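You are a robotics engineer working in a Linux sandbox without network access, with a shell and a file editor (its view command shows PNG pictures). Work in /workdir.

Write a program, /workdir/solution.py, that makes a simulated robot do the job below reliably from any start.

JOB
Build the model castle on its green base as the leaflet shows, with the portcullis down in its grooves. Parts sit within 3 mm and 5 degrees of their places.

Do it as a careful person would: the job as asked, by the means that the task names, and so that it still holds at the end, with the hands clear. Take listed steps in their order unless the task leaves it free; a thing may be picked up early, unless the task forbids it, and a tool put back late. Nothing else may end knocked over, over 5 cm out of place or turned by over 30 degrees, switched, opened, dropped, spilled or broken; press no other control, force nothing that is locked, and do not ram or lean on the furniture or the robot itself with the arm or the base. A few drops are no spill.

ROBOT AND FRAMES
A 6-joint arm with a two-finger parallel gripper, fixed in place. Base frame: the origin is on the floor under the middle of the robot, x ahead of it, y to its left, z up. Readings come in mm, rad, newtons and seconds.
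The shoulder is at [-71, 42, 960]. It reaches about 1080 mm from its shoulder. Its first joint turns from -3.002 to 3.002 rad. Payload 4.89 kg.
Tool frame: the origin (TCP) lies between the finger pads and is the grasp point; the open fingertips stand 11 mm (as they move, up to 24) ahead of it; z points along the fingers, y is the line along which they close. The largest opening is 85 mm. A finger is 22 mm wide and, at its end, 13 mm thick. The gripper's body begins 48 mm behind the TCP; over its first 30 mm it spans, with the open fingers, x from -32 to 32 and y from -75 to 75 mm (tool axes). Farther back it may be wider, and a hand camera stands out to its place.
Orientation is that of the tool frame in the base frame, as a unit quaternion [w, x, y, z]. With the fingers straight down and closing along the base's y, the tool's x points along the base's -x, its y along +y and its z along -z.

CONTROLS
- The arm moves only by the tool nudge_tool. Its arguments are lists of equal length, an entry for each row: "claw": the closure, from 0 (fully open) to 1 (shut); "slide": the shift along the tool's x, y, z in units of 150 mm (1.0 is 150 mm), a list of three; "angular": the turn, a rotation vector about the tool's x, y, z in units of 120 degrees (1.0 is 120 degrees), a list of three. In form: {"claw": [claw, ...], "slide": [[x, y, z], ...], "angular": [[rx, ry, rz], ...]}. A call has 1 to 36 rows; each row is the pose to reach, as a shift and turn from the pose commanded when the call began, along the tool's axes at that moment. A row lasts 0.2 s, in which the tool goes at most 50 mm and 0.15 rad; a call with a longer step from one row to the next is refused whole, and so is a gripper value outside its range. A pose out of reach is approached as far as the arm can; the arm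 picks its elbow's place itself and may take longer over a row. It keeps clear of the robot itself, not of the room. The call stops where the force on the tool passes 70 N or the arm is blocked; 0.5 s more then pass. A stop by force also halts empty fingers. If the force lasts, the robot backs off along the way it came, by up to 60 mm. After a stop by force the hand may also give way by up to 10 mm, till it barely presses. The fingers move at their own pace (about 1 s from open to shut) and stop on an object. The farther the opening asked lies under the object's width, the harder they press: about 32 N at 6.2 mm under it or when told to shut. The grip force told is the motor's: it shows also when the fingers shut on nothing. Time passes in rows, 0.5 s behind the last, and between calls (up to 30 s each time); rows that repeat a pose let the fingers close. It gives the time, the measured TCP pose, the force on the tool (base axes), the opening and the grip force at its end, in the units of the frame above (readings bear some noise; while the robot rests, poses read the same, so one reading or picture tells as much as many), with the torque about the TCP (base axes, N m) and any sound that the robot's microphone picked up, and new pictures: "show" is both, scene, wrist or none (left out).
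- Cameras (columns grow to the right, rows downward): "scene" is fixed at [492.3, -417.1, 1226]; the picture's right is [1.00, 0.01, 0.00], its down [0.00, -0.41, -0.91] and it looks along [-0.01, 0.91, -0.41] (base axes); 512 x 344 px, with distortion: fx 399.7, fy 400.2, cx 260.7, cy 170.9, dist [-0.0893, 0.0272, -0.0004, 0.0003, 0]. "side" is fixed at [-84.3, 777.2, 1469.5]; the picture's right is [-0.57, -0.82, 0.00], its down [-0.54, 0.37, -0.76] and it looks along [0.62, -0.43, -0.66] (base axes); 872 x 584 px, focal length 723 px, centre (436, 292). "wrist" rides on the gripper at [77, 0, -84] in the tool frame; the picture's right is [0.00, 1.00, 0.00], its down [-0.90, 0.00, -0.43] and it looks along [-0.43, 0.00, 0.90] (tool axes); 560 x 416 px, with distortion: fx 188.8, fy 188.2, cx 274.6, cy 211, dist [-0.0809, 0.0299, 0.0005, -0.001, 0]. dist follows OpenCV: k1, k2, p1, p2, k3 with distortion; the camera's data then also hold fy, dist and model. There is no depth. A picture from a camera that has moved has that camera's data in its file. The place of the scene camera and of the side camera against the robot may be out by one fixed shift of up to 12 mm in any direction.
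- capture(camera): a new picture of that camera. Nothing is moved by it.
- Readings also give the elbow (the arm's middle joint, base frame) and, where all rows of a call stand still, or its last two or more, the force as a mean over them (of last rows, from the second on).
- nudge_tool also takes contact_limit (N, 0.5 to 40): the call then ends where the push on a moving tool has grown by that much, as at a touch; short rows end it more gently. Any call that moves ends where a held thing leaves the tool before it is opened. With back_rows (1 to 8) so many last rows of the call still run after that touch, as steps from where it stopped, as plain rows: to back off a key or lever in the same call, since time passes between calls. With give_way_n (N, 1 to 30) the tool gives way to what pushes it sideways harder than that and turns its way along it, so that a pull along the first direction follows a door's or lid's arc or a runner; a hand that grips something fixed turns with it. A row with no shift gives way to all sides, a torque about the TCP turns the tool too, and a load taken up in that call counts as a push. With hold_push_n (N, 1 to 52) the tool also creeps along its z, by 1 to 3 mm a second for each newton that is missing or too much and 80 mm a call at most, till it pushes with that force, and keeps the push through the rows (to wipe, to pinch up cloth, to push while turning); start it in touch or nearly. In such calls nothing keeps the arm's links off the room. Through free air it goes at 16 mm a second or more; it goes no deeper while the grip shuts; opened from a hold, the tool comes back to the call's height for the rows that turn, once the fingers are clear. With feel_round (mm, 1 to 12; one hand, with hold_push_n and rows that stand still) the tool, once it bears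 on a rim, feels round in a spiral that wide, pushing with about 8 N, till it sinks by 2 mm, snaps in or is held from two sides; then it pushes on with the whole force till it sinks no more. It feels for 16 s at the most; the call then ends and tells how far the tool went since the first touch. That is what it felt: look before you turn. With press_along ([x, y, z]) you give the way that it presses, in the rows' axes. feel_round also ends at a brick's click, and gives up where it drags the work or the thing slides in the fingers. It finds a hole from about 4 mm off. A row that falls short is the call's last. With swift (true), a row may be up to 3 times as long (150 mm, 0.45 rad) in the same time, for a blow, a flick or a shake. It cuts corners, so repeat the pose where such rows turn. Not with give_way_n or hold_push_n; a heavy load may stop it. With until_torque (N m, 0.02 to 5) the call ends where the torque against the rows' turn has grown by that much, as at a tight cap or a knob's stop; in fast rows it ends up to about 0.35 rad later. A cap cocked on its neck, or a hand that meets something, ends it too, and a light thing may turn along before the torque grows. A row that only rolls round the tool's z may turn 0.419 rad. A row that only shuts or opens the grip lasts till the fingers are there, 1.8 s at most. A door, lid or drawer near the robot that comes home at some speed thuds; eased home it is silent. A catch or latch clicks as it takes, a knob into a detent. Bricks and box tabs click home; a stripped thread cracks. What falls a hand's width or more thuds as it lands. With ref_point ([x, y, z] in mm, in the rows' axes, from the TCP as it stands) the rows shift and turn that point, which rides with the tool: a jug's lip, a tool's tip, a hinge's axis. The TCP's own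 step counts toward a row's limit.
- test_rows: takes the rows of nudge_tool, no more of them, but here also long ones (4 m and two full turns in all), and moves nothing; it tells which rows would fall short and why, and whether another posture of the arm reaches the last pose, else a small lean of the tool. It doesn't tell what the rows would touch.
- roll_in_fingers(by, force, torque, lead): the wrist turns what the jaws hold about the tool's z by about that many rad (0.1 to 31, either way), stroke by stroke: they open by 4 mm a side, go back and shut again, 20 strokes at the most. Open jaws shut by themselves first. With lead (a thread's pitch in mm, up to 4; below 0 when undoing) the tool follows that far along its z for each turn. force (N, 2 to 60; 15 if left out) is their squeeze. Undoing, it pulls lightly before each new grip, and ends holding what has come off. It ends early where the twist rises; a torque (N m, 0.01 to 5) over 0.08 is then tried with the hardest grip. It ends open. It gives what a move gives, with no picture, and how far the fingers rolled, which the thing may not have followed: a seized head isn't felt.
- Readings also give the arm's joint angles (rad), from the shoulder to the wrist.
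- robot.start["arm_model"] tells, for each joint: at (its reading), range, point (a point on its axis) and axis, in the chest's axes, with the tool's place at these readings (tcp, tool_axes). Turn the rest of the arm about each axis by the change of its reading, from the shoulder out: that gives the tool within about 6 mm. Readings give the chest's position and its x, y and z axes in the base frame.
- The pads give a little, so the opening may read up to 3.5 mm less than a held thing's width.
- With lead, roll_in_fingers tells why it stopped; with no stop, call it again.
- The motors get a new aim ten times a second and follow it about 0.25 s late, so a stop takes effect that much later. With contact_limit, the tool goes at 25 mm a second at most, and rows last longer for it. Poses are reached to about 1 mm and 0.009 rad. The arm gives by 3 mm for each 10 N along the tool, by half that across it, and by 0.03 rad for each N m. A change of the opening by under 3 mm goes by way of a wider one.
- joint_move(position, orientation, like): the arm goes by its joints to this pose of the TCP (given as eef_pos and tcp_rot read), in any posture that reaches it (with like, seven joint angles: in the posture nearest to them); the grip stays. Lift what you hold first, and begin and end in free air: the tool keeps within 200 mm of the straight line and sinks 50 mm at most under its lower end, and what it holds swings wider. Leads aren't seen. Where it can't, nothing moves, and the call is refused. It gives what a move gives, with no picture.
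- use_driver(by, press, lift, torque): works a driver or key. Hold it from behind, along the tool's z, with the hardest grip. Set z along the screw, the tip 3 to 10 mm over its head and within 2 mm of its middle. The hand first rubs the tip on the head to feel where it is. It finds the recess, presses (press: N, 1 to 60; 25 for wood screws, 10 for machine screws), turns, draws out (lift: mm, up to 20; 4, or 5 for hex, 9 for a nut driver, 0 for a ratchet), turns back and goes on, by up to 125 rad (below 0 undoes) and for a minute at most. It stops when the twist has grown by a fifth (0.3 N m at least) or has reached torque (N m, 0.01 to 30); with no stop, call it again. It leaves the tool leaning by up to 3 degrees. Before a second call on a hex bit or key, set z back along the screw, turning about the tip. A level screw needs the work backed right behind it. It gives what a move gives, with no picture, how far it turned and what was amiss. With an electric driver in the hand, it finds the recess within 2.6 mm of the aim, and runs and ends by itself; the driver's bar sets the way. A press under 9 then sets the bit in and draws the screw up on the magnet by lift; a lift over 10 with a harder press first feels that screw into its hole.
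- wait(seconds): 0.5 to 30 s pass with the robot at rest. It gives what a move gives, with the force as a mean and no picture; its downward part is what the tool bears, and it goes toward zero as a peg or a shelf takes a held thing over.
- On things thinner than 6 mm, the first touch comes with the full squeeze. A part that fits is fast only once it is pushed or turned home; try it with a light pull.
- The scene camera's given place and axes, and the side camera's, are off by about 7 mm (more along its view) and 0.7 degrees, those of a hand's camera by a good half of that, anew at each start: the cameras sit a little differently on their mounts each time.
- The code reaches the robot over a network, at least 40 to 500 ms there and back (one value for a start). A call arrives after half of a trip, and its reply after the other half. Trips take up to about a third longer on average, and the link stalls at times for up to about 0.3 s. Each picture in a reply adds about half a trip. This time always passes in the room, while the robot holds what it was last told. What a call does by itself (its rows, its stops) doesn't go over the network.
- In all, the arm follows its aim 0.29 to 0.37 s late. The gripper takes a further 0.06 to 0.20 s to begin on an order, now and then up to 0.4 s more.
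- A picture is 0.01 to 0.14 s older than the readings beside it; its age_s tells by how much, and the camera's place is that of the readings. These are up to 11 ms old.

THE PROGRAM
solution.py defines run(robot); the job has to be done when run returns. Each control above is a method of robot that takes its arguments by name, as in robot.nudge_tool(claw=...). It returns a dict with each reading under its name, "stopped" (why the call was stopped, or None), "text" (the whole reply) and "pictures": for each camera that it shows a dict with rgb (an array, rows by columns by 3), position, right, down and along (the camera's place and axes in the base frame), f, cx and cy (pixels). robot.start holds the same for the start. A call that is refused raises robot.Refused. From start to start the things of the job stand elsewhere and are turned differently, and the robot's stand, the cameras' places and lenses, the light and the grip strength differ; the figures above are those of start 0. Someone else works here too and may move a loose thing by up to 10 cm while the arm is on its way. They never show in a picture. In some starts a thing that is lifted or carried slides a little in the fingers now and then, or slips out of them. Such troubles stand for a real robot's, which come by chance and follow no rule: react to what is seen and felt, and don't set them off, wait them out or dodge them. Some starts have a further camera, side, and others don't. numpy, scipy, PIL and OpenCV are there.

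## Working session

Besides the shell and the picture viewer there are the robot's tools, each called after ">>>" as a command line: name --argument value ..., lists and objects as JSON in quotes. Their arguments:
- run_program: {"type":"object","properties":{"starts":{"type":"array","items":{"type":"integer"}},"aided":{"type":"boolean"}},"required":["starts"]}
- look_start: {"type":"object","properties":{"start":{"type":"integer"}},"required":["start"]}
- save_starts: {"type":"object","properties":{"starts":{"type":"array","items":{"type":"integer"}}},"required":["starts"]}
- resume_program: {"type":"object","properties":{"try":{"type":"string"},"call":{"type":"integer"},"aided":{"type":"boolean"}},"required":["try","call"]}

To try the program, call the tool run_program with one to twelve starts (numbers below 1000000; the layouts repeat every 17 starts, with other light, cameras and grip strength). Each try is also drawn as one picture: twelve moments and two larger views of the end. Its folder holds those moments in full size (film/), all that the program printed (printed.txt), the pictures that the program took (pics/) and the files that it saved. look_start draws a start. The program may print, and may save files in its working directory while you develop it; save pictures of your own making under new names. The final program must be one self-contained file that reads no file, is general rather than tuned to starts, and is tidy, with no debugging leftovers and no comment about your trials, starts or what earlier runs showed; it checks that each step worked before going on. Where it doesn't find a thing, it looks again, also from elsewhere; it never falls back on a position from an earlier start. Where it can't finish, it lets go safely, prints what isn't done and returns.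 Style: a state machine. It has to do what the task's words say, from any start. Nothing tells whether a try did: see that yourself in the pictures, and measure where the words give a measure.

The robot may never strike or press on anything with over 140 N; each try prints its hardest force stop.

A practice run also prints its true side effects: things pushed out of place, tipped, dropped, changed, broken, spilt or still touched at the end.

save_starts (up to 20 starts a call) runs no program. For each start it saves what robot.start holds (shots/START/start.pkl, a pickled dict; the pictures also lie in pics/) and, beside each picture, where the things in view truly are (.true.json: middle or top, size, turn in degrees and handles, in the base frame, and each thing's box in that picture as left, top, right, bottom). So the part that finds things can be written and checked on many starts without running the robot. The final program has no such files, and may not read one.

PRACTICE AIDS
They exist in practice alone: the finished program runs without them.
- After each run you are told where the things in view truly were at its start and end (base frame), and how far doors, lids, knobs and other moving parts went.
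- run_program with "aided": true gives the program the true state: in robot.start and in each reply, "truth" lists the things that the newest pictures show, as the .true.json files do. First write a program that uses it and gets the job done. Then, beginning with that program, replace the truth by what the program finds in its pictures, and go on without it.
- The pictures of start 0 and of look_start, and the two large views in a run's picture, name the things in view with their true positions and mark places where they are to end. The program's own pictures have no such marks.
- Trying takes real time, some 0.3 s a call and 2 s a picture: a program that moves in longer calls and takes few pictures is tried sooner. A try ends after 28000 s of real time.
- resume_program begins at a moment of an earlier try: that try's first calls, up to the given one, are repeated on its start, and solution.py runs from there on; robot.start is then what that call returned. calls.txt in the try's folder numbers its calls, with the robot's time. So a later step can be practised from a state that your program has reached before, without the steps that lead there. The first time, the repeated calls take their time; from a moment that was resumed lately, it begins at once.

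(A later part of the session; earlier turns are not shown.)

```bash
cd /workdir/dev; cat src/45_hand* src/50_base* src/55_find*
```

```text
# ---------------------------------------------------------------- the hand and its camera

MAT_COLOUR = (-0.16, -0.19)


def tip_ahead(opening):
    """How far the fingertips stand ahead of the TCP."""
    return math.sqrt(57.5 ** 2 - (opening / 2 - 5.7) ** 2) - 33


def mirrored(blocks):
    return [(half, np.array(profile, float) * [side, 1]) for half, profile in blocks for side in (1, -1)]


def outer_links(opening):
    """The links that drive the fingers, as blocks like those of hand_blocks."""
    face, tip = opening / 2, tip_ahead(opening)
    swing = 0.58 - math.asin((face - 5.7) / 57.5)
    y, z = 37.6 + 31.7 * math.cos(swing), -83.5 + 31.7 * math.sin(swing)
    return mirrored([(11, [(face + 20, tip - 51), (face + 31, tip - 47), (y, z + 4), (y, z - 7), (30, -90)])])


def hand_blocks(opening):
    """The hand as convex blocks, each a half width along the tool's x and a profile in its y and z."""
    face, tip = opening / 2, tip_ahead(opening)
    pad = [(face, tip), (face + 13, tip), (face + 13, tip - 38), (face, tip - 38)]
    finger = [(face + 5, tip - 22), (face + 14, tip - 22), (face + 31, tip - 46), (face + 31, tip - 57), (face + 2, tip - 50)]
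    inner_link = [(face + 2, tip - 39), (face + 14, tip - 41), (20, -80), (6, -76)]
    palm = np.array([(-24.0, -56), (24, -56), (43, -80), (43, -150), (-43, -150), (-43, -80)])
    return mirrored([(11, pad), (13.5, finger), (19.5, inner_link)]) + outer_links(opening) + [(32, palm)]


@lru_cache
def hand_skin(opening):
    """Points over the hand, its camera and the arm's last link, in the tool's frame."""
    points = list(product((-64, -50, 50, 68, 85, 102), (-18, 0, 18), (-72, -95, -118)))
    points += [(50 * math.cos(a), 50 * math.sin(a), z) for a in np.arange(12) * math.pi / 6 for z in (-140, -175, -210)]
    tip, inner, outer = tip_ahead(opening), opening / 2 + 14, opening / 2 + 36
    front = tip - 27 - 0.22 * opening
    knuckles = mirrored([(5, [(inner, front), (outer, front), (outer, tip - 57), (inner, tip - 57)])])
    for half, profile in hand_blocks(opening) + knuckles:
        outline = np.vstack([profile] + [along_line(a, b, 6)[0] for a, b in zip(profile, np.roll(profile, 1, 0))])
        points += [(x, y, z) for x in np.linspace(-half, half, 5 if half > 5 else 3) for y, z in outline if z > -115]
    return np.array(points, float)


def bareness(tones, colours):
    """How surely each pixel shows a bare surface: smooth, and of one of these colours."""
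    tones = blur(tones, 1.1)
    miss = np.full(tones.shape[:2], 9, np.float32)
    for colour in colours:
        miss = np.minimum(miss, np.hypot(tones[..., 1] - colour[0], 0.7 * (tones[..., 2] - colour[1])))
    ripple = np.sqrt(blur((tones[..., 0] - blur(tones[..., 0], 1.5)) ** 2, 1.5))
    return np.clip((0.13 - miss) / 0.05, 0, 1) * np.clip((0.03 - ripple) / 0.018, 0, 1)


class Camera:
    """The hand camera. Its mount is known roughly at first, and exactly once it is calibrated."""

    def __init__(self, arm):
        self.arm, self.white, self.bare = arm, np.zeros(3, np.float32), []
        self.nominal = self.mount = inverse(arm.pose) @ View(arm.reply["pictures"]["wrist"]).pose

    def view(self, reply):
        """The hand camera's picture in a reply, with the hand masked out."""
        view = View(reply["pictures"]["wrist"])
        view.tool = pose(reply["eef_pos"], view.pose[:3, :3] @ self.nominal[:3, :3].T)
        view.pose = view.tool @ self.mount
        for half, profile in hand_blocks(reply["grip_width"]) + outer_links(FULL_OPENING):
            profile = np.maximum(profile, [-99, -100])
            outline = np.vstack([profile + (np.roll(profile, 1, 0) - profile) * t for t in (0, 0.33, 0.67)])
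            pixels = view.project(apply(view.tool, [(x, y, z) for x in (-half, 0, half) for y, z in outline]))
            cv2.fillConvexPoly(view.clear, cv2.convexHull(np.clip(pixels, -2000, 2000).astype(np.int32)), 0)
        view.tones -= self.white
        view.free = bareness(view.tones, self.bare)
        margin = 17 if self.mount is self.nominal else 7
        view.clear = cv2.erode(view.clear, np.ones((margin, margin), np.uint8))
        return view

    def learn_colours(self, views, base):
        """Takes the base's pegs as white, and the colour round the base as the table's."""
        def colour(points):
            pixels = [view.project(apply(base.pose, points)) for view in views]
            return np.median(np.vstack([sample(v.tones, p)[v.shows(p)] for v, p in zip(views, pixels)]), axis=0)
        white = colour([(x + d, y, PLATE + 7) for x in (-85, 85) for y in (-60, 60) for d in (-2, 0, 2)])
        table = colour([(x, y, 0) for x in range(-200, 201, 8) for y in range(-90, 180, 8) if abs(x) > 140 or y > 115])
        self.white, self.bare = self.white + white, [(table - white)[1:], MAT_COLOUR]

    def look(self, *goals, **options):
        """Moves through the goals (or stays), and takes a picture at rest."""
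        if not self.arm.move(*(goals or [self.arm.pose]), rest=2, show="wrist", **options):
            self.arm.move(self.arm.pose, rest=1, show="wrist")
        return self.view(self.arm.reply)


IN_HAND = np.array([1.0, 0.5, 0.15, 0.01, 0.025, 0.012])  # freedom of a held part, in the tool's axes
SLID_IN_HAND = np.array([2.5, 0.7, 4, 0.015, 0.2, 0.03])


def ledges(view):
    """The picture's level edges, freed of light and shade."""
    rise = cv2.blur(np.linalg.norm(np.gradient(blur(view.tones * np.float32([1, 0.5, 0.5]), 0.7), axis=0), axis=2), (3, 1))
    rise /= blur(rise, 3) + 0.012
    return rise - blur(rise, 2.5)


class Load:
    """A part in the fingers. It rides with the hand camera, so it looks the same for as long as it doesn't slide."""

    def __init__(self, arm, part, view):
        self.arm, self.shape, self.width, self.squeeze = arm, part.shape, arm.opening, arm.squeeze
        self.gripped = self.in_hand = inverse(view.tool) @ part.pose
        outline = np.zeros_like(view.clear)
        for solid in part.shape.solids:
            cv2.fillConvexPoly(outline, cv2.convexHull(np.round(view.project(apply(part.pose, solid.corners))).astype(np.int32)), 1)
        masks = cv2.erode(outline, np.ones((5, 5))), cv2.dilate(cv2.erode(outline, np.ones((1, 3))), np.ones((5, 1)))
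        self.pixels = [np.argwhere(mask * view.clear > 0)[:, ::-1] for mask in masks]
        self.patterns = [sample(image, pixels) for image, pixels in zip((grain(view), ledges(view)), self.pixels)]

    @property
    def part(self):
        return Thing(self.shape, self.arm.pose @ self.in_hand)

    @property
    def grip(self):
        return Grip(inverse(self.in_hand), self.width)

    @property
    def is_gone(self):
        return self.arm.opening < self.width - min(3.5, 0.6 * self.width)

    def likeness(self, view):
        """How well the part's pattern matches where it was, and at best higher or lower in the picture."""
        if len(self.pixels[0]) < 250:
            return 1.0, 0.0
        shifts, match = np.arange(-20, 21), 0
        for image, pixels, before in zip((grain(view), ledges(view)), self.pixels, self.patterns):
            now = sample(image, pixels + np.outer(shifts, [0, 1])[:, None])
            match = match + unit(now - now.mean(1, keepdims=True)) @ unit(before - before.mean()) / 2
        return match[abs(shifts) < 2].max(), match[abs(shifts) > 1].max()

    def track(self, view, others):
        """Refits the part to the view, and returns whether it is still held as it was gripped."""
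        held, slid = (Thing(self.shape, view.tool @ self.gripped) for _ in range(2))
        frame, (here, elsewhere) = view.tool[:3, :3], self.likeness(view)
        agreement = fit(held, [view], others, IN_HAND, frame, NARROW)
        firm = self.arm.squeeze > 0.6 * self.squeeze and here > max(elsewhere, 0.12)
        if not firm or here < 0.25:
            starts = [shifted(turned(slid.pose, frame[:, 1] * turn, view.tool[:3, 3]), -UP * drop)
                      for drop in (0, -6, 3, 6, 10, 14, 19) for turn in (0, -0.15, 0.15)]
            firm &= best_fit(slid, starts, [view], others, freedom=SLID_IN_HAND, frame=frame) < agreement + 0.1
        self.in_hand = inverse(view.tool) @ (held if firm else slid).pose
        log("  in hand" if firm else "  SLID", f"{agreement:.2f}", (self.in_hand - self.gripped)[:3, 3].round(1), (rotation_vector((self.in_hand @ inverse(self.gripped))[:3, :3]) / DEG).round(1), self.arm.squeeze, f"like {here:.2f} {elsewhere:.2f}")
        return firm


# ---------------------------------------------------------------- finding the base, and calibrating on it

TABLE_GUESS = 740.0


def greenness(tones):
    return 0.25 * tones[..., 2] - 0.8 * tones[..., 1]


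def find_base(views, around, span, step):
    """The pose at which the lawn's pattern best matches the views, and the match (1 is perfect)."""
    chart = Chart(upright(*around), (-span - 170,) * 2, (span + 170,) * 2, step)
    window = Chart(np.eye(4), (-170, -170), (170, 170), step)
    maps = [chart.flatten(view, view.tones, PLATE) for view in views]
    green = sum((greenness(tones) - np.median(greenness(view.tones))) * shown for (tones, shown), view in zip(maps, views))
    green = np.clip(green / (sum(shown for _, shown in maps) + 1e-3), 0.05, 0.4)
    best = (-1.0, None)
    for yaw in np.arange(-180, 180, 1.5 * step) * DEG:
        x, y, _ = (window.places(window.all_cells()) @ rotation(UP * yaw)).transpose(2, 0, 1)
        lawn = (abs(x) < 115) & (abs(y) < 90) & ((abs(x) > 85) | (abs(y) > 60)) & ((abs(x) > 16) | (y > 0))
        area = (abs(x) < 135) & (abs(y) < 110)
        pattern = ((lawn - lawn[area].mean()) * area).astype(np.float32)
        match, mean, square = (cv2.matchTemplate(image, kernel, cv2.TM_CCORR) for image, kernel in
                               ((green, pattern / np.linalg.norm(pattern)), (green, np.float32(area)), (green ** 2, np.float32(area))))
        _, score, _, cell = cv2.minMaxLoc(match / np.sqrt(np.maximum(square - mean ** 2 / area.sum(), 0) + 1e-3 * area.sum()))
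        best = max(best, (score, upright(*(chart.places(cell) + [170, 170, 0]), yaw)), key=lambda pair: pair[0])
    return best[1], best[0]


def texture(tones, shown, scale):
    """The pattern at one scale, freed of shadows; at coarse scales that of the lawn."""
    image = greenness(tones) if scale > 2.5 else tones[..., 0]
    image = blur(image * shown, scale) / (blur(shown, scale) + 1e-3) - blur(image * shown, 3 * scale) / (blur(shown, 3 * scale) + 1e-3)
    return image / np.sqrt(blur(image ** 2 * shown, 10) / (blur(shown, 10) + 1e-3) + 1e-5)


def calibrate(camera, views, base):
    """Adjusts the camera's mount and the base's height till the lawn and yard look the same in all views.

    Returns how alike they then look (1 is perfect).
    """
    likeness = 0.0
    for scale in (6, 6, 4, 4, 3, 3, 2, 2, 1.4, 1.4, 1, 1, 1):
        chart = Chart(base.pose, (-112, -87), (112, 87), 1.0)
        points = chart.places(chart.all_cells(), PLATE)
        flat = clearance(BASE.table, apply(inverse(base.pose), points.reshape(-1, 3)) + 4 * UP) > 3.9
        flat = cv2.erode(np.float32(flat.reshape(points.shape[:2])), np.ones((5, 5), np.uint8))
        maps = [chart.flatten(view, view.tones, PLATE) for view in views]
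        images = np.array([texture(tones, shown, scale) for tones, shown in maps])
        weights = np.array([cv2.erode(shown, np.ones((7, 7), np.uint8)) * flat for _, shown in maps])
        shares = weights / (weights.sum(0) + 1e-3)
        mean = (images * shares).sum(0)
        dy, dx = ((np.gradient(images, axis=axis) * shares).sum(0) for axis in (1, 2))
        rise = np.dstack([dx, dy, 0 * dx]) @ base.pose[:3, :3].T
        jacobian = []
        for view in views:
            ray = points - view.eye
            across = rise - UP * ((rise * ray).sum(-1) / ray[..., 2])[..., None]
            jacobian.append(np.dstack([across @ view.pose[:3, :3], np.cross(ray, across) @ view.pose[:3, :3] / 200, -across[..., 2]]))
        jacobian = np.array(jacobian)
        jacobian -= (jacobian * shares[..., None]).sum(0)
        rows = (jacobian * weights[..., None]).reshape(-1, 7)
        step = np.linalg.solve(rows.T @ rows + 20 / scale ** 2 * np.eye(7), rows.T @ (images - mean).ravel())
        camera.mount = camera.mount @ pose(step[:3], rotation(step[3:6] / 200))
        base.pose = shifted(base.pose, UP * step[6])
        for view in views:
            view.pose = view.tool @ camera.mount
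        likeness = float((mean ** 2 * weights).sum() / (images ** 2 * weights).sum())
    return likeness


# ---------------------------------------------------------------- finding parts

# For each material: its chroma (with the pegs as white) and how far it may be from that.
COLOURS = {"pale": (0.02, 0.03, 0.13), "slate": (0.05, 0.06, 0.14), "stone": (0.10, 0.12, 0.18), "wood": (0.36, 0.42, 0.25),
           "dark": (0.45, 0.33, 0.25), "brown": (0.58, 0.26, 0.25), "red": (1.4, 0.25, 0.95), "blue": (-0.6, -0.7, 0.5),
           "gold": (0.2, 0.3, 1.5), "lawn": (-0.1, 0.6, 0.6)}


def faces_seen(thing, view, others):
    """The pixels of the thing's skin, and which of them the view shows."""
    points, normals = thing.skin, thing.shape.skin_normal @ thing.pose[:3, :3].T
    return view.project(points), ((unit(view.eye - points) * normals).sum(1) > 0.3) & in_sight(view, points + 0.5 * normals, [thing, *others])


def colour_match(thing, views, others=()):
    """How much of the thing's visible surface has the colour it should, in warmer or cooler light; each material counts."""
    wanted = np.array([COLOURS[m] for m in thing.shape.skin_material])
    warmths = np.array([-0.2, -0.1, 0, 0.1])[:, None, None]
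    seen, right = np.zeros(len(wanted)), np.zeros((len(warmths), len(wanted)))
    for view in views:
        pixels, shown = faces_seen(thing, view, others)
        chroma = np.mean([sample(view.tones, pixels + d) for d in product((-0.7, 0.7), repeat=2)], 0)[:, 1:]
        seen += shown
        right += shown * (np.linalg.norm(chroma - warmths - wanted[:, :2], axis=2) < wanted[:, 2])
    groups = [thing.shape.skin_material == m for m in set(thing.shape.skin_material)]
    return float(sum(right[:, g].sum(1) / math.sqrt(seen[g].sum() + 1) for g in groups).max()
                 / (sum(seen[g].sum() / math.sqrt(seen[g].sum() + 1) for g in groups) + 1))


def bare_share(thing, views, others=()):
    """How much of the thing's visible surface looks like bare table."""
    bare = [sample(view.free, pixels)[shown] for view in views for pixels, shown in [faces_seen(thing, view, others)]]
    return float(sum(part.sum() for part in bare) / (sum(map(len, bare)) + 15))


def best_views(thing, views, count=5):
    """The nearest views that show most of the thing."""
    points = thing.skin[::7]
    shown = [view for view in views if view.shows(view.project(points)).mean() > 0.6]
    return sorted(shown, key=lambda view: np.linalg.norm(view.eye - thing.middle))[:count]


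def template(shape, rest):
    """What a resting shape should leave on the charts: (kind of plane, height, points, values) for each."""
    points, ways, weights = shape.edges(apply(inverse(rest), (0.1, 0.2, 5000)))
    points, ways = apply(rest, points), ways @ rest[:3, :3].T
    weights = weights * np.hypot(ways[:, 0], ways[:, 1]) ** 2 * np.where(points[:, 2] < 1.5, 0.25, 1)
    heights = (np.round(points[:, 2] / 3) * 3).astype(int)
    levels = sorted(set(heights), key=lambda h: -weights[heights == h].sum())[:3]
    values = -weights * np.exp(2j * np.arctan2(ways[:, 1], ways[:, 0])) / weights[np.isin(heights, levels)].sum()
    terms = [(edge_plane, h, points[heights == h], values[heights == h]) for h in levels]
    span = np.arange(-shape.reach - 35, shape.reach + 35, 2.0)
    for height in (6, 6 * round(apply(rest, shape.corners)[:, 2].max() * 0.11)):
        grid = np.array([(x, y, height) for x in span for y in span])
        distance = clearance(shape.hull, apply(inverse(rest), grid))
        inside, ring = distance < -0.5, (distance > 4) & (distance < 10)
        values = 0.2 * (inside / max(inside.sum(), 1) - ring / max(ring.sum(), 1))
        terms.append((filled_plane, height, grid[inside | ring], values[inside | ring]))
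    return terms


class Scan:
    """Scores every place and turn of a shape against what several views show of the table."""

    def __init__(self, chart, views):
        self.chart, self.views, self.spectra = chart, views, {}
        self.size = tuple(next_fast_len(n + 40) for n in chart.size[::-1])

    def spectrum(self, kind, height):
        if (kind, height) not in self.spectra:
            plane = blur(kind(self.chart, self.views, height), 0.7)
            plane = plane if plane.ndim == 2 else plane[..., 0] + np.complex64(1j) * plane[..., 1]
            self.spectra[kind, height] = fft2(plane, self.size)
        return self.spectra[kind, height]

    def peaks(self, terms, yaws, count, allowed, apart=16):
        """The poses at which a template scores best, with their scores."""
        best, best_yaw = np.zeros((2, *allowed.shape), np.float32)
        for yaw in yaws:
            product = 0
            for kind, height, points, values in terms:
                cells = np.round(apply(upright(0, 0, 0, yaw), points)[:, :2] / self.chart.step).astype(int)
                kernel = np.zeros(self.size, np.complex64)
                np.add.at(kernel, (cells[:, 1], cells[:, 0]), values * np.exp(2j * yaw * (kind is edge_plane)))
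                product = product + self.spectrum(kind, height) * fft2(kernel).conj()
            score = ifft2(product).real[:best.shape[0], :best.shape[1]] * allowed
            best_yaw[score > best] = yaw
            best = np.maximum(best, score)
        found = []
        for _ in range(count):
            _, score, _, cell = cv2.minMaxLoc(best)
            found.append((pose(self.chart.places(cell), self.chart.origin[:3, :3]) @ upright(0, 0, 0, best_yaw[cell[::-1]]), score))
            cv2.circle(best, cell, round(apart / self.chart.step), 0, -1)
        return found

    def leaflets(self):
        """The leaflets that stand behind the chart's middle, found by the whole line of their foot or by its right end."""
        boards, allowed = [], self.chart.all_cells()[..., 1] > 0.5 * self.chart.size[1]
        for length, count in ((446, 3), (190, 8)):
            points = np.array([(x, y, 0.0) for x in range(-length, 25, 2) for y in range(-10, 13, 2)])
            beyond, y = abs(points[:, 0] + 211) - 211, points[:, 1]
            zones = [(beyond < 0) & (y > 0), (beyond < 0) & (y < 0), (abs(beyond + 12) < 12) & (y > 0), (beyond > 2) & (y > 0)]
            values = sum(sign * zone / zone.sum() for sign, zone in zip((0.3, -0.3, 0.2, -0.2), zones))
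            terms = [(kind, 0, points, values) for kind in (filled_plane, paper_plane)]
            boards += [Thing(LEAFLET, place) for place, _ in self.peaks(terms, np.arange(-14, 15) * DEG, count, allowed, 40)]
        agreement = {board: fit(board, self.views, widths=(4, 3, 2, 1)) for board in boards}
        for board in (board for board in boards if 0.5 < agreement[board] < 0.7):
            starts = [board.pose @ upright(x, 0, 0) for x in (0, -60, -40, -20, 20, 40, 60)]
            agreement[board] = best_fit(board, starts, self.views, widths=(4, 3, 2, 1))
        found = []
        for board in sorted(boards, key=agreement.get, reverse=True):
            log("leaflet", apply(inverse(self.chart.origin), board.pose[:3, 3]).round(), round(agreement[board], 2), quiet=True)
            if agreement[board] > 0.68 and all(gap(board.pose, other.pose) > 400 for other in found):
                found.append(board)
        return found

    def parts(self, shape, count, known, rests=(np.eye(4),), level=0.0):
        """Up to count things of this shape, apart from the known things, in any of these resting poses on this level."""
        heights = relief(self.chart, known)
        allowed = (distance_to(heights > level + 1, self.chart) > 6) & (heights > level - 1)
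        guesses, merits, found = [], {}, []
        for rest in rests if allowed.any() else ():
            terms = [(kind, height + level, points, values) for kind, height, points, values in template(shape, rest)]
            period = shape.turn if tilt(rest) < 0.01 else 2 * math.pi
            yaws = np.linspace(0, period, max(1, round(period * shape.reach / 3.5)), endpoint=False)
            guesses += [(score, Thing(shape, shifted(place @ rest, UP * level))) for place, score in self.peaks(terms, yaws, 70, allowed)]
        for rank, (score, thing) in enumerate(sorted(guesses, key=lambda pair: -pair[0])):
            if score < 0.2 or (rank > count + 2 and sum(merits[one] > 0.97 for one in found) == count):
                break
            views = best_views(thing, self.views)
            if fit(thing, views, known) > 0.45 and colour_match(thing, views, known) > 0.4:
                merits[thing] = refit(thing, views, known) + 0.2 * colour_match(thing, views, known) + 0.2 * score
                found = []
                for one in sorted(merits, key=merits.get, reverse=True):
                    if merits[one] > 0.88 and len(found) < count and not any(overlap(one, other) for other in [*known, *found]):
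                        found.append(one)
        log("  ", shape.name, [(round(merits[t], 2), t in found) for t in sorted(merits, key=merits.get, reverse=True)[:count + 2]], quiet=True)
        return found

    @cached_property
    def surface(self):
        return surface(self.chart, self.views)

    def facets(self, skyline, count=6):
        """The frames of the largest patches of surface that stand out over a map of heights."""
        heights, agreement = self.surface
        new = np.uint8((agreement > 0.3) & (heights > 4 + np.maximum(cv2.dilate(skyline, np.ones((7, 7))), 4)))
        total, labels = cv2.connectedComponents(cv2.morphologyEx(new, cv2.MORPH_OPEN, np.ones((3, 3))), connectivity=4)
        patches = sorted((labels == label for label in range(1, total)), key=lambda patch: -(agreement[patch] ** 2).sum())
        return [facet(self.chart.places(self.chart.all_cells()[patch], heights[patch]), agreement[patch]) for patch in patches[:count]]

    def propped(self, shape, known, skyline):
        """Things of this shape that seem to lie on other things or to lean against them."""
        for frame, rest, turn in product(self.facets(skyline), rests_of(shape), np.arange(4) * math.pi / 2):
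            top = apply(rest, shape.skin[shape.skin_normal @ rest[2, :3] > 0.7]).mean(0)
            thing = Thing(shape, frame @ upright(0, 0, 0, turn) @ shifted(rest, -top))
            views = best_views(thing, self.views)
            if colour_match(thing, views, known) > 0.4 and fit(thing, views, known, PROPPED, widths=(3.5, 2.5, 1.5, 0.9)) > 0.68 \
                    and thing.corners[:, 2].min() > self.chart.origin[2, 3] - 3:
                yield thing


def refit(thing, views, others):
    """Fits a resting thing, also trying the poses that its rows of merlons could be mistaken for."""
    starts = [thing.pose]
    if thing.shape in (LONG_WALL, SHORT_WALL, LINTEL, PIER):
        starts += [thing.pose @ upright(x, 0, 0) for x in (-13, -6, 6, 13)]
    if thing.shape is PIER:
        starts += [thing.pose @ upright(x, 0, 0, math.pi) for x in (-8, 0, 8)]
    if thing.shape is BATTLEMENT and abs(thing.pose[2, 2]) > 0.5:
        starts += [thing.pose @ upright(0, 0, 0, a * DEG) for a in (15, 30)]
    level = apply(thing.pose, thing.shape.corners)[:, 2].min()
    return best_fit(thing, [start for start in starts if abs(apply(start, thing.shape.corners)[:, 2].min() - level) < 1], views, others)


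def rests_of(shape):
    """The poses in which a shape can rest: upright first, then fallen."""
    return [resting(shape, rotation(np.array(turn) * DEG)) for turn in [(0, 0, 0), *FALLS[shape]]]


def support(thing, views, others):
    """Fits the thing, and returns by how many pixels' worth its edges show better than they would by chance."""
    agreement = fit(thing, views, others) - 0.5 * bare_share(thing, views, others)
    return (agreement - 0.5) * sum(edge_profiles(thing, view, others)[2].sum() for view in views)


def rivals(thing):
    """The thing in each way that it could rest on its spot, square to how it seems to rest."""
    x, y, _ = thing.pose[:3, np.argmin(abs(thing.pose[2, :2]))]
    spot = (*thing.middle[:2], thing.corners[:, 2].min())
    return [Thing(thing.shape, upright(*spot, math.atan2(y, x) + turn * DEG) @ rest)
            for rest in rests_of(thing.shape) for turn in (0, 90, 180, 270)]


def overlap(thing, other):
    """Whether two things would have to reach into each other."""
    if np.linalg.norm(thing.middle - other.middle) > thing.shape.reach + other.shape.reach:
        return False
    return any(clearance(a.shape.hull, apply(inverse(a.pose) @ b.pose, b.shape.skin - 1.5 * b.shape.skin_normal)).min() < -1.4
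               for a, b in ((thing, other), (other, thing)))
```

```bash
cd /workdir/dev; cat src/60_scene* src/65_plan*
```

```text
# ---------------------------------------------------------------- what is known of the table

FINDING_ORDER = (CONE, SHORT_DRUM, TURRET, TALL_DRUM, KEEP, PORTCULLIS, BATTLEMENT, ROOF, LINTEL, LONG_WALL, PIER, SHORT_WALL)

ON_PEG = np.array([1.5, 1.5, 0.4, 0.012, 0.012, 0.04])  # freedom of a seated part
OFF_PEG = np.array([2, 2, 2, 0.03, 0.03, 0.05])  # and of one that may not be
SURE = 75  # the support at which a find counts
IN_GROOVES = np.array([0.1, 0.1, 1, 0.05, 0.05, 0.05])  # the share of these that is left to the portcullis


class Scene:
    """The base with what is built on it, the loose parts, and everything that is to be left alone."""

    def __init__(self, base):
        self.base, self.slots = base, castle_plan()
        self.loose, self.fixed, self.holder = [], [], None
        self.blocked = []  # poses that the tool was kept from reaching
        self.chart = Chart(base.pose, (-520, -180), (400, 460), 2.0)
        self.table = base.pose[2, 3]
        self.clutter = np.zeros(self.chart.size[::-1], np.float32)  # heights of things that belong to no model
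        self.table_top = np.zeros(self.chart.size[::-1], np.uint8)

    @property
    def built(self):
        return [slot.part for slot in self.slots if slot.part]

    @property
    def things(self):
        return [self.base, *self.built, *self.loose, *self.fixed]

    def place_of(self, slot):
        """Where a slot's part is to go, given the play of the parts that bear it."""
        play = [apply(under.part.pose, UP * under.shape.height) - apply(self.base.pose @ under.seat, UP * under.shape.height)
                for under in slot.on if under.part]
        return shifted(self.base.pose @ slot.seat, sum(play) / max(len(play), 1) * LEVEL)

    def missing(self, shape):
        """How many parts of this shape are neither built in nor found."""
        return sum(slot.shape is shape and not slot.part for slot in self.slots) - sum(part.shape is shape for part in self.loose)

    def find_in_holder(self, scan):
        for both in scan.parts(PORTCULLIS_IN_HOLDER, 1, self.others(self.holder)):
            holder, part = Thing(HOLDER, both.pose), Thing(PORTCULLIS, shifted(both.pose, UP * HOLDER_FLOOR))
            if support(Thing(PORTCULLIS, part.pose), best_views(part, scan.views), [holder, *self.others(self.holder)]) > SURE:
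                self.fixed, self.holder = [thing for thing in self.fixed if thing is not self.holder] + [holder], holder
                self.loose.append(part)

    def find_standing(self, scan):
        """Looks for all parts as they are laid out."""
        for shape in FINDING_ORDER:
            if shape is PORTCULLIS:
                self.find_in_holder(scan)
            else:
                self.loose += scan.parts(shape, self.missing(shape), self.things)

    def find_fallen(self, scan, shape, guesses):
        """Looks for the missing parts of a shape in any pose: at the guesses, on the table, on the base, and on other things."""
        known = self.things
        for level in (0, PLATE):
            guesses = guesses + scan.parts(shape, self.missing(shape), known, rests_of(shape), level)
        merits = {thing: 1.0 for guess in guesses for thing in [Thing(shape, guess.pose), *rivals(guess)]}
        merits.update((thing, 0.85) for thing in scan.propped(shape, known, np.maximum(*self.heights(scan.chart))))
        for thing in merits:
            merits[thing] *= support(thing, best_views(thing, scan.views), known)
        log("  confirm", shape.name, [(round(tilt(t.pose) / DEG), *apply(inverse(self.base.pose), t.middle).round().astype(int).tolist(), round(merits[t])) for t in sorted(merits, key=merits.get, reverse=True)[:9]])
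        for thing in sorted(merits, key=merits.get, reverse=True):
            if merits[thing] > SURE and self.missing(shape) and not any(overlap(thing, other) for other in self.things):
                self.loose.append(thing)

    def moved(self, views):
        """The loose parts in whose places the views show bare table."""
        near = [part for part in self.loose if min(np.linalg.norm(view.eye - part.middle) for view in views) < 330]
        return [part for part in near if bare_share(part, best_views(part, views), self.others(part)) > 0.45]

    def review(self, scan, sought):
        """Brings the loose parts up to date with a scan: the sought one and those that no longer fit are looked for anew."""
        doubtful, moved = [], self.moved(scan.views)
        for part in self.loose:
            views = [view for view in best_views(part, scan.views) if np.linalg.norm(view.eye - part.middle) < 330]
            trial = Thing(part.shape, part.pose)
            if len(views) > 1 and part not in moved:
                if part is not sought and best_fit(trial, [part.pose], views, self.others(part)) > 0.66:
                    part.pose = trial.pose
                else:
                    doubtful.append(part)
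        self.loose = [part for part in self.loose if part not in doubtful + moved]
        if self.missing(PORTCULLIS):
            self.find_in_holder(scan)
        for shape in filter(self.missing, FINDING_ORDER):
            self.find_fallen(scan, shape, [part for part in doubtful if part.shape is shape])
        for part in doubtful:
            if self.missing(part.shape) and not any(overlap(part, other) for other in self.loose):
                self.loose.append(part)

    def map_the_rest(self, views):
        """Maps the part of the table that the kit stands on, and the small things that no model explains."""
        outline = self.chart.cells(np.vstack([thing.corners for thing in [self.base, *self.loose]]))
        cv2.fillConvexPoly(self.table_top, cv2.convexHull(outline.astype(np.int32)), 1)
        solid = np.cumprod([carved_plane(self.chart, views, height) for height in range(3, 76, 9)], axis=0, dtype=np.uint8)
        known = distance_to(relief(self.chart, self.things) > 1, self.chart) < 9
        count, labels, boxes, _ = cv2.connectedComponentsWithStats(
            cv2.morphologyEx(solid[0] * ~known, cv2.MORPH_OPEN, np.ones((4, 4), np.uint8)))
        heights = cv2.dilate(solid.sum(0, dtype=np.float32) * 9, np.ones((3, 3), np.uint8))
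        self.clutter[:] = 0
        for label in range(1, count):
            blob = labels == label
            if boxes[label, cv2.CC_STAT_AREA] * self.chart.step ** 2 < 9000 and heights[blob].max() > 20:
                self.clutter[blob] = heights[blob]

    def heights(self, chart, without=None):
        """The height of the known things, and of the clutter, over each cell of a chart."""
        return (relief(chart, [thing for thing in self.things if thing is not without]),
                sample(self.clutter, self.chart.cells(chart.places(chart.all_cells()))))

    def skyline(self, floor=0.0):
        """A function that tells how far points have to rise to be over everything near them, and floor over the table."""
        heights = cv2.dilate(np.maximum(*self.heights(self.chart)), cv2.getStructuringElement(cv2.MORPH_ELLIPSE, (15, 15)))
        heights = np.maximum(heights, floor) + self.table
        return lambda points: sample(heights, self.chart.cells(points)) - points[:, 2]

    def chart_around(self, place, span, step):
        x, y, _ = apply(inverse(self.chart.origin), place)
        return Chart(self.chart.origin, (x - span, y - span), (x + span, y + span), step)

    def others(self, *things):
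        return [thing for thing in self.things if thing not in things]

    def refit_castle(self, views, others=(), **options):
        """Fits the base, with all that is built on it, to the views; returns the agreement."""
        return fit(self.base, views, [*self.loose, *others], riders=self.built, **options)

    def move_castle(self, to):
        motion = to @ inverse(self.base.pose)
        for thing in [self.base, *self.built]:
            thing.pose = motion @ thing.pose

    def uncovered(self):
        """The slots whose parts are built in and have nothing over them."""
        built = [slot for slot in self.slots if slot.part]
        return [slot for slot in built if not any(gap(slot.seat, other.seat) < 42 and other.seat[2, 3] > slot.seat[2, 3] for other in built)]

    def is_seated(self, slot, views):
        """Measures a built-in part in the views, and returns whether it sits in its place."""
        part, others, seat = slot.part, self.others(slot.part), self.base.pose @ slot.seat
        free, share = Thing(part.shape, part.pose), IN_GROOVES if part.shape is PORTCULLIS else 1
        agreement = best_fit(free, [shifted(part.pose, UP * height) for height in (0, 4, 7.5)], views, others, freedom=OFF_PEG * share)
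        off = inverse(seat) @ free.pose
        distance = np.linalg.norm(apply(off, part.shape.middle) - part.shape.middle)
        angle = math.hypot(tilt(off), wrap(heading(off), part.shape.turn) if part.shape.turn else 0)
        seated = agreement > 0.55 + 0.6 * bare_share(free, views, others) and distance < 3 and angle < 5 * DEG
        log("  placed" if seated else "  NOTE off", part.shape.name, round(agreement, 2), ((free.middle - apply(seat, part.shape.middle)) @ self.base.pose[:3, :3]).round(1), round(angle / DEG, 1))
        if seated:
            fit(part, views, others, ON_PEG * share, widths=NARROW)
        else:
            part.pose = free.pose
        return seated


# ---------------------------------------------------------------- choosing grips and ways

@dataclass
class Pinch:
    """Where an upright shape is held: its width and height there, and how far the fingertips reach past that."""
    width: float
    height: float
    depth: float
    offsets: tuple = (0,)
    yaws: tuple = (0,)


PINCHES = {KEEP: Pinch(42, 54, 14, (0, -12, 12)), TALL_DRUM: Pinch(40, 36, 14), SHORT_DRUM: Pinch(41, 21, 14),
           LONG_WALL: Pinch(14, 24, 13, (0, -20, 20, -45, 45)), SHORT_WALL: Pinch(14, 24, 13, (0, -15, 15, -30, 30)),
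           PIER: Pinch(18, 36, 14, (0, -5, 5, -15, 15), (0, math.pi)), PORTCULLIS: Pinch(4, 38, 14),
           LINTEL: Pinch(24, 12, 9, (0, -15, 15, -30, 30)), BATTLEMENT: Pinch(45, 9, 6.3), CONE: Pinch(44, 9, 6.3),
           ROOF: Pinch(48, 9, 6.3), TURRET: Pinch(22, 17, 12)}
POINTED = (CONE, TURRET)  # these can't be held by their ends
LEANS = np.array([0, -8, 8, -16, 16, -24, 24, -32, 32, -40, 40, -48, 48, -55, 55]) * DEG


@dataclass
class Grip:
    """The tool's pose in a part's frame, and the part's width between the fingers."""
    tool: np.ndarray
    width: float
    cost: float = 0.0


@lru_cache
def grips(shape):
    """The ways to hold an upright shape. A leaning hand holds it nearer the pads' low edge, to clear the table."""
    pinch, found = PINCHES[shape], []
    hand = hand_skin(round(pinch.width + 4))
    for yaw, offset, lean, shorter in product(pinch.yaws, pinch.offsets, LEANS, (0, 5) if pinch.depth > 10 else (0,)):
        for aside in (0, 5):
            depth = min(pinch.depth - shorter, (pinch.height - 2.5 - (11 - aside) * abs(math.sin(lean))) / math.cos(lean))
            contact = downward((offset, 0, pinch.height), yaw) @ pose(axes=rotation([0, lean, 0]))
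            tool = contact @ pose((math.copysign(aside, lean), 0, depth - tip_ahead(pinch.width)))
            if depth > 3.8 and clearance(shape.table, apply(tool, hand)).min() > 1:
                found.append(Grip(tool, pinch.width, 4 * abs(lean) + abs(offset) / 30 + aside / 5 + shorter / 5))
                break
    return sorted(found, key=cost_of)


def quarter_turns(shape, axes, angles=(-math.pi / 2, math.pi / 2)):
    """The quarter turns of a resting shape about its level axes that the fingers can span: axis, angle, new axes."""
    return [(axis, angle, rotation(axes[:, axis] * angle) @ axes) for axis in range(2 if shape in POINTED else 3) for angle in angles
            if abs(axes[2, axis]) < 0.1 and np.ptp(shape.corners[:, axis]) < FULL_OPENING - 4]


def turns_to_stand(shape, axes, limit=2):
    """How many quarter turns set a resting shape on its foot, or so nearly that it settles there."""
    if axes[2, 2] > 0.8:
        return 0
    return 1 + min((turns_to_stand(shape, new, limit - 1) for _, _, new in quarter_turns(shape, axes) if limit), default=math.inf)


def squared(shape, axes):
    """The axes nearest to these with which the shape rests on a level surface."""
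    up = max([*np.eye(3), *-np.eye(3), *(rest[2, :3] for rest in rests_of(shape))], key=axes[2].dot)
    return axes @ rotation(turn_onto(up, axes[2]))


def turning_grips(shape, axes, axis, angle):
    """The ways to hold a resting shape across one of its axes, aslant, so that the hand can turn it by the angle.

    Those that are deep, near the middle and have the camera on top are preferred.
    """
    rests = [resting(shape, axes), resting(shape, rotation(axes[:, axis] * angle) @ axes)]
    low, high = shape.corners[:, axis].min(), shape.corners[:, axis].max()
    faces = [shape.skin[abs(shape.skin[:, axis] - end) < 1.5] for end in (low, high)]
    width, across = high - low, np.eye(3)[axis]
    length = max(np.diag(np.ptp(shape.corners, axis=0) * (1 - across)), key=sum)
    hand, tips = hand_skin(round(width + 3)), np.array(list(product(np.arange(-shape.reach, shape.reach, 2.0), repeat=2)))
    for side, bias in product((-1, 1), np.array([-7, 0, 7] if angle else [-40, -20, 0, 20, 40]) * DEG):
        ahead = rotation(across * (bias - angle / 2)) @ -axes[2]
        frame = pose(shape.middle + across * ((low + high) / 2 - shape.middle[axis]),
                     np.c_[np.cross(side * across, ahead), side * across, ahead])
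        on_pad = [((abs(off[..., 0]) < 9.5) & (abs(off[..., 1] + 17) < 14)).sum(1) / min(len(face), 14)
                  for face in faces for off in [apply(inverse(frame), face)[:, ::2] - tips[:, None]]]
        cover = np.minimum(np.minimum(*on_pad), 1)
        lowest = np.min([apply(rest @ frame, hand - UP * tip_ahead(width))[:, 2].min() + tips @ (rest @ frame)[2, [0, 2]] for rest in rests], 0)
        costs = 4 * (1 - cover) + np.linalg.norm(tips - [0, 10], axis=1) / 10 + 8 * abs(bias) + 3 * (axes[2] @ frame[:3, 0] < -0.3)
        usable, taken = np.flatnonzero((cover > 0.25) & (lowest > 1.6)), set()
        for offset, depth in product((0, -0.17, 0.17, -0.35, 0.35), (10, -6)):
            misses = 4 * (1 - cover) + np.linalg.norm(tips - [0, depth] - offset * length @ frame[:3, [0, 2]], axis=1) / 25
            tools = ((i, frame @ pose((tips[i, 0], 0, tips[i, 1] - tip_ahead(width)))) for i in usable[np.argsort(misses[usable])[:40]])
            i, tool = next(((i, tool) for i, tool in tools if clearance(shape.hull, apply(tool, hand)).min() > 1), (None, None))
            if i is not None and i not in taken:
                taken.add(i)
                yield Grip(tool, width, costs[i])


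def righting_grips(shape, axes):
    """The grips by which a fallen shape can be turned nearer to standing, best first, each with the axes that it then has."""
    return sorted(((grip, new) for axis, angle, new in quarter_turns(shape, axes)
                   if turns_to_stand(shape, new, 1) < turns_to_stand(shape, axes) for grip in turning_grips(shape, axes, axis, angle)),
                  key=lambda pair: pair[0].cost)


def symmetries(shape):
    period = shape.turn or 15 * DEG
    return [upright(0, 0, 0, period * k) for k in range(round(2 * math.pi / period))]


class Room:
    """How much level room there is round points near a place: to the known things, and to the clutter."""
    LEVELS = np.r_[0:140:4, 140:281:20]

    def __init__(self, scene, place, without=None):
        self.chart, self.table, self.skyline = scene.chart_around(place, 240, 1.5), scene.table, scene.skyline()
        self.blocked = scene.blocked
        self.fields = np.array([[distance_to(heights > level, self.chart) for level in self.LEVELS]
                                for heights in scene.heights(self.chart, without)], np.float16)

    def around(self, points):
        x, y = np.clip(np.round(self.chart.cells(points)), 0, self.chart.size[0] - 1).astype(int).T
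        level = np.searchsorted(self.LEVELS, points[:, 2] - self.table - 1.5) - 1
        return np.where(level < 0, 0, self.fields[:, np.maximum(level, 0), y, x]).min(1).astype(float)

    def stance(self, tool, width, via=(0, 0, 0)):
        """How good the tool's pose is for closing or opening the fingers on a part of this width."""
        arm, best = Posture(tool), NO_STANCE
        if not (arm.is_possible and reachable(shifted(tool, UP * 70)) and -tool[2, 2] > math.cos(MAX_LEAN)) \
                or self.skyline(arm.underside()).max() > 0:
            return best
        strain = 0.3 * (arm.roll / 2) ** 2 + 2 * (abs(arm.roll) > 2.7) + max(0, arm.stretch - 785) / 12
        strain += 8 * sum(gap(tool, other) < 10 and angle_between(tool, other) < 20 * DEG for other in self.blocked)
        for margin in (11, 7.5, 4.5, 2):
            opening = min(FULL_OPENING, round(width + 2 * margin))
            known, clutter = self.around(apply(tool, hand_skin(opening)))
            if np.any(via):
                known = min(known, self.around(apply(shifted(tool, via), hand_skin(round(width))))[0])
            cost = strain + 22 / min(margin, known + 0.01) + 10 / max(min(clutter, 15), 2)
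            if known > 1.4 and cost <= best.cost:
                best = Stance(tool, opening, cost)
            if min(known, clutter) > margin:
                break
        return best

    def best_stance(self, place, shape, grip, via=(0, 0, 0)):
        """The best stance for this grip on a shape at a place, among the turns that leave the shape as it is."""
        return min((self.stance(place @ turn @ grip.tool, grip.width, via) for turn in symmetries(shape)), key=cost_of)


@dataclass
class Stance:
    """A pose of the tool at a part, with the opening at which it comes and goes."""
    tool: np.ndarray
    opening: float
    cost: float


NO_STANCE = Stance(np.eye(4), 0, math.inf)
cost_of = attrgetter("cost")


@dataclass
class Errand:
    """A part to fetch, and how. With a rest, it is first to be set down again, resting so."""
    part: Thing
    pick: Stance
    width: float
    cost: float
    rest: np.ndarray = None
    views: list = field(default_factory=list)


DETOUR = 18.0  # the cost of setting a part down and gripping it anew


def plan_errand(scene, parts, slot):
    """The best way to take one of the parts: straight to the slot, or else to a better place and pose on the table."""
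    place, shape = scene.place_of(slot), slot.shape
    room, via = Room(scene, place[:3, 3]), scene.base.pose[:3, :3] @ slot.via
    place_costs = [room.best_stance(place, shape, grip, via).cost for grip in grips(shape)]
    detour = min(place_costs) + DETOUR
    errands = [Errand(parts[0], NO_STANCE, 0, math.inf)]
    for part in parts:
        room, axes, way = Room(scene, part.middle, without=part), squared(shape, part.pose[:3, :3]), gap(part.pose, place) / 80
        for grip, cost in zip(grips(shape), place_costs) if turns_to_stand(shape, axes) == 0 else ():
            rest, cost = np.eye(4) if cost > detour else None, way + grip.cost + min(cost, detour)
            if cost < min(map(cost_of, errands)):
                pick = room.best_stance(part.pose, shape, grip)
                errands.append(Errand(part, pick, grip.width, cost + pick.cost, rest))
        if turns_to_stand(shape, axes):
            lifting = [(grip, axes) for axis, _, _ in quarter_turns(shape, axes, [0]) for grip in turning_grips(shape, axes, axis, 0)]
            for grip, new in righting_grips(shape, axes) + lifting:
                pick = room.stance(part.pose @ grip.tool, grip.width)
                cost = way + grip.cost + pick.cost + detour + DETOUR * turns_to_stand(shape, new)
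                errands.append(Errand(part, pick, grip.width, cost, resting(shape, new)))
    return min(errands, key=cost_of)


def plan_clearing(scene, part):
    """An errand, if there is one, that moves the nearest of a part's loose neighbours out of the way."""
    gaps = {other: clearance(other.shape.hull, apply(inverse(other.pose), part.skin)).min()
            for other in scene.loose if other is not part and other.shape is not PORTCULLIS}
    for other in sorted((other for other in gaps if gaps[other] < 45), key=gaps.get):
        errand = plan_errand(scene, [other], next(slot for slot in scene.slots if slot.shape is other.shape and not slot.part))
        if errand.cost < math.inf:
            return errand if errand.rest is not None else replace(errand, rest=np.eye(4))
    return None


def free_spots(scene, part, count):
    """The roomiest spots on the table that are near a part and well within reach."""
    places = scene.chart.places(scene.chart.all_cells())
    room = distance_to((np.maximum(*scene.heights(scene.chart)) > 1) | (scene.table_top == 0), scene.chart)
    merit = np.minimum(room, part.shape.reach + 35) - 0.05 * np.linalg.norm(places - part.middle, axis=2) \
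        - 0.3 * np.maximum(np.linalg.norm((places - FIRST_AXIS) * LEVEL, axis=2) - 680, 0) - 999 * (room < 12)
    for _ in range(count):
        cell = cv2.minMaxLoc(merit)[3]
        yield scene.chart.places(cell)
        cv2.circle(merit, cell, 25, -999, -1)


def plan_set_down(scene, load, rest, urgent):
    """The stance and the place for putting the held part down, resting so: on a free spot, or right below if that is urgent."""
    part, grip = load.part, load.grip
    if part.shape is PORTCULLIS and scene.holder:
        place = shifted(scene.holder.pose, UP * HOLDER_FLOOR)
        stance = Room(scene, place[:3, 3]).best_stance(place, PORTCULLIS, grip)
        return stance, stance.tool @ load.in_hand
    below = np.r_[part.middle[:2], scene.table]
    spots = [below] if urgent and sample(scene.table_top, scene.chart.cells(below)) else []
    hand = np.vstack([hand_skin(round(grip.width)), hand_skin(min(FULL_OPENING, round(grip.width + 22)))])
    spare = max(0, 2.0 - apply(rest @ grip.tool, hand)[:, 2].min())
    onward, choices = righting_grips(part.shape, rest[:3, :3]), [(NO_STANCE, rest)]
    for spot in [*spots, *free_spots(scene, part, 4 if urgent else 8)]:
        room = Room(scene, spot)
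        for turn in np.arange(-180, 180, 15) * DEG:
            place = upright(*spot, heading(part.pose @ inverse(rest)) + turn) @ rest
            stance = room.stance(shifted(place @ grip.tool, UP * spare), grip.width)
            free = room.around(apply(place, part.shape.skin) + 3 * UP).min()
            if free > 2.5 and stance.cost < math.inf:
                effort = (np.linalg.norm(spot - below) + 60 * abs(turn)) * (0.2 if urgent else 0.003)
                next_costs = (g.cost + room.stance(place @ g.tool, g.width).cost for g, _ in onward[:12])
                effort += next(filter(math.isfinite, next_costs), 99 * bool(onward))
                choices.append((Stance(stance.tool, stance.opening, stance.cost + 60 / min(free, 30) + effort), place))
    return min(choices, key=lambda choice: choice[0].cost)


def plan_way(scene, start, goal, body, floor, margin, inland=0.0):
    """Poses over everything from above start to above goal, for the points of body (in the tool's frame).

    The body stays floor over the table and margin over things. The way bends round the leaflets where that keeps it lower,
    but only so far as it stays inland of the kit's border.
    """
    skyline, border, ways = scene.skyline(floor - margin), distance_to(scene.table_top == 0, scene.chart), []
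    for end, back in product((start, goal), (0, 90, 180)):
        bend = shifted(end, -back * scene.chart.origin[:3, 1])
        poses = [start, *between(start, bend, 14), *between(bend, goal, 14)] if back else [start, *between(start, goal, 14)]
        needs = np.array([p[2, 3] + max(0, skyline(apply(p, body)).max() + margin, skyline(Posture(p).underside()).max() + 8)
                          for p in poses])
        needs = np.minimum(np.maximum.accumulate(needs), np.maximum.accumulate(needs[::-1])[::-1])
        along = np.r_[0, np.cumsum([gap(p, q) + 60 * angle_between(p, q) for p, q in zip(poses, poses[1:])])]
        levels = (needs - 0.6 * np.abs(along[:, None] - along)).max(1)
        poses = [shifted(p, UP * (level - p[2, 3])) for p, level in zip(poses, levels)]
        drawn_in = max(gap(p, within_reach(p)) for p in poses)
        outward = max(0, inland - sample(border, scene.chart.cells(bend[:3, 3]))) if back else 0
        ways.append((levels.max() + 0.25 * along[-1] + 8 * (drawn_in + outward)
                     + 1000 * (not all(reachable(within_reach(p)) for p in poses)), poses))
    return [within_reach(p) for p in min(ways, key=lambda way: way[0])[1]]
```

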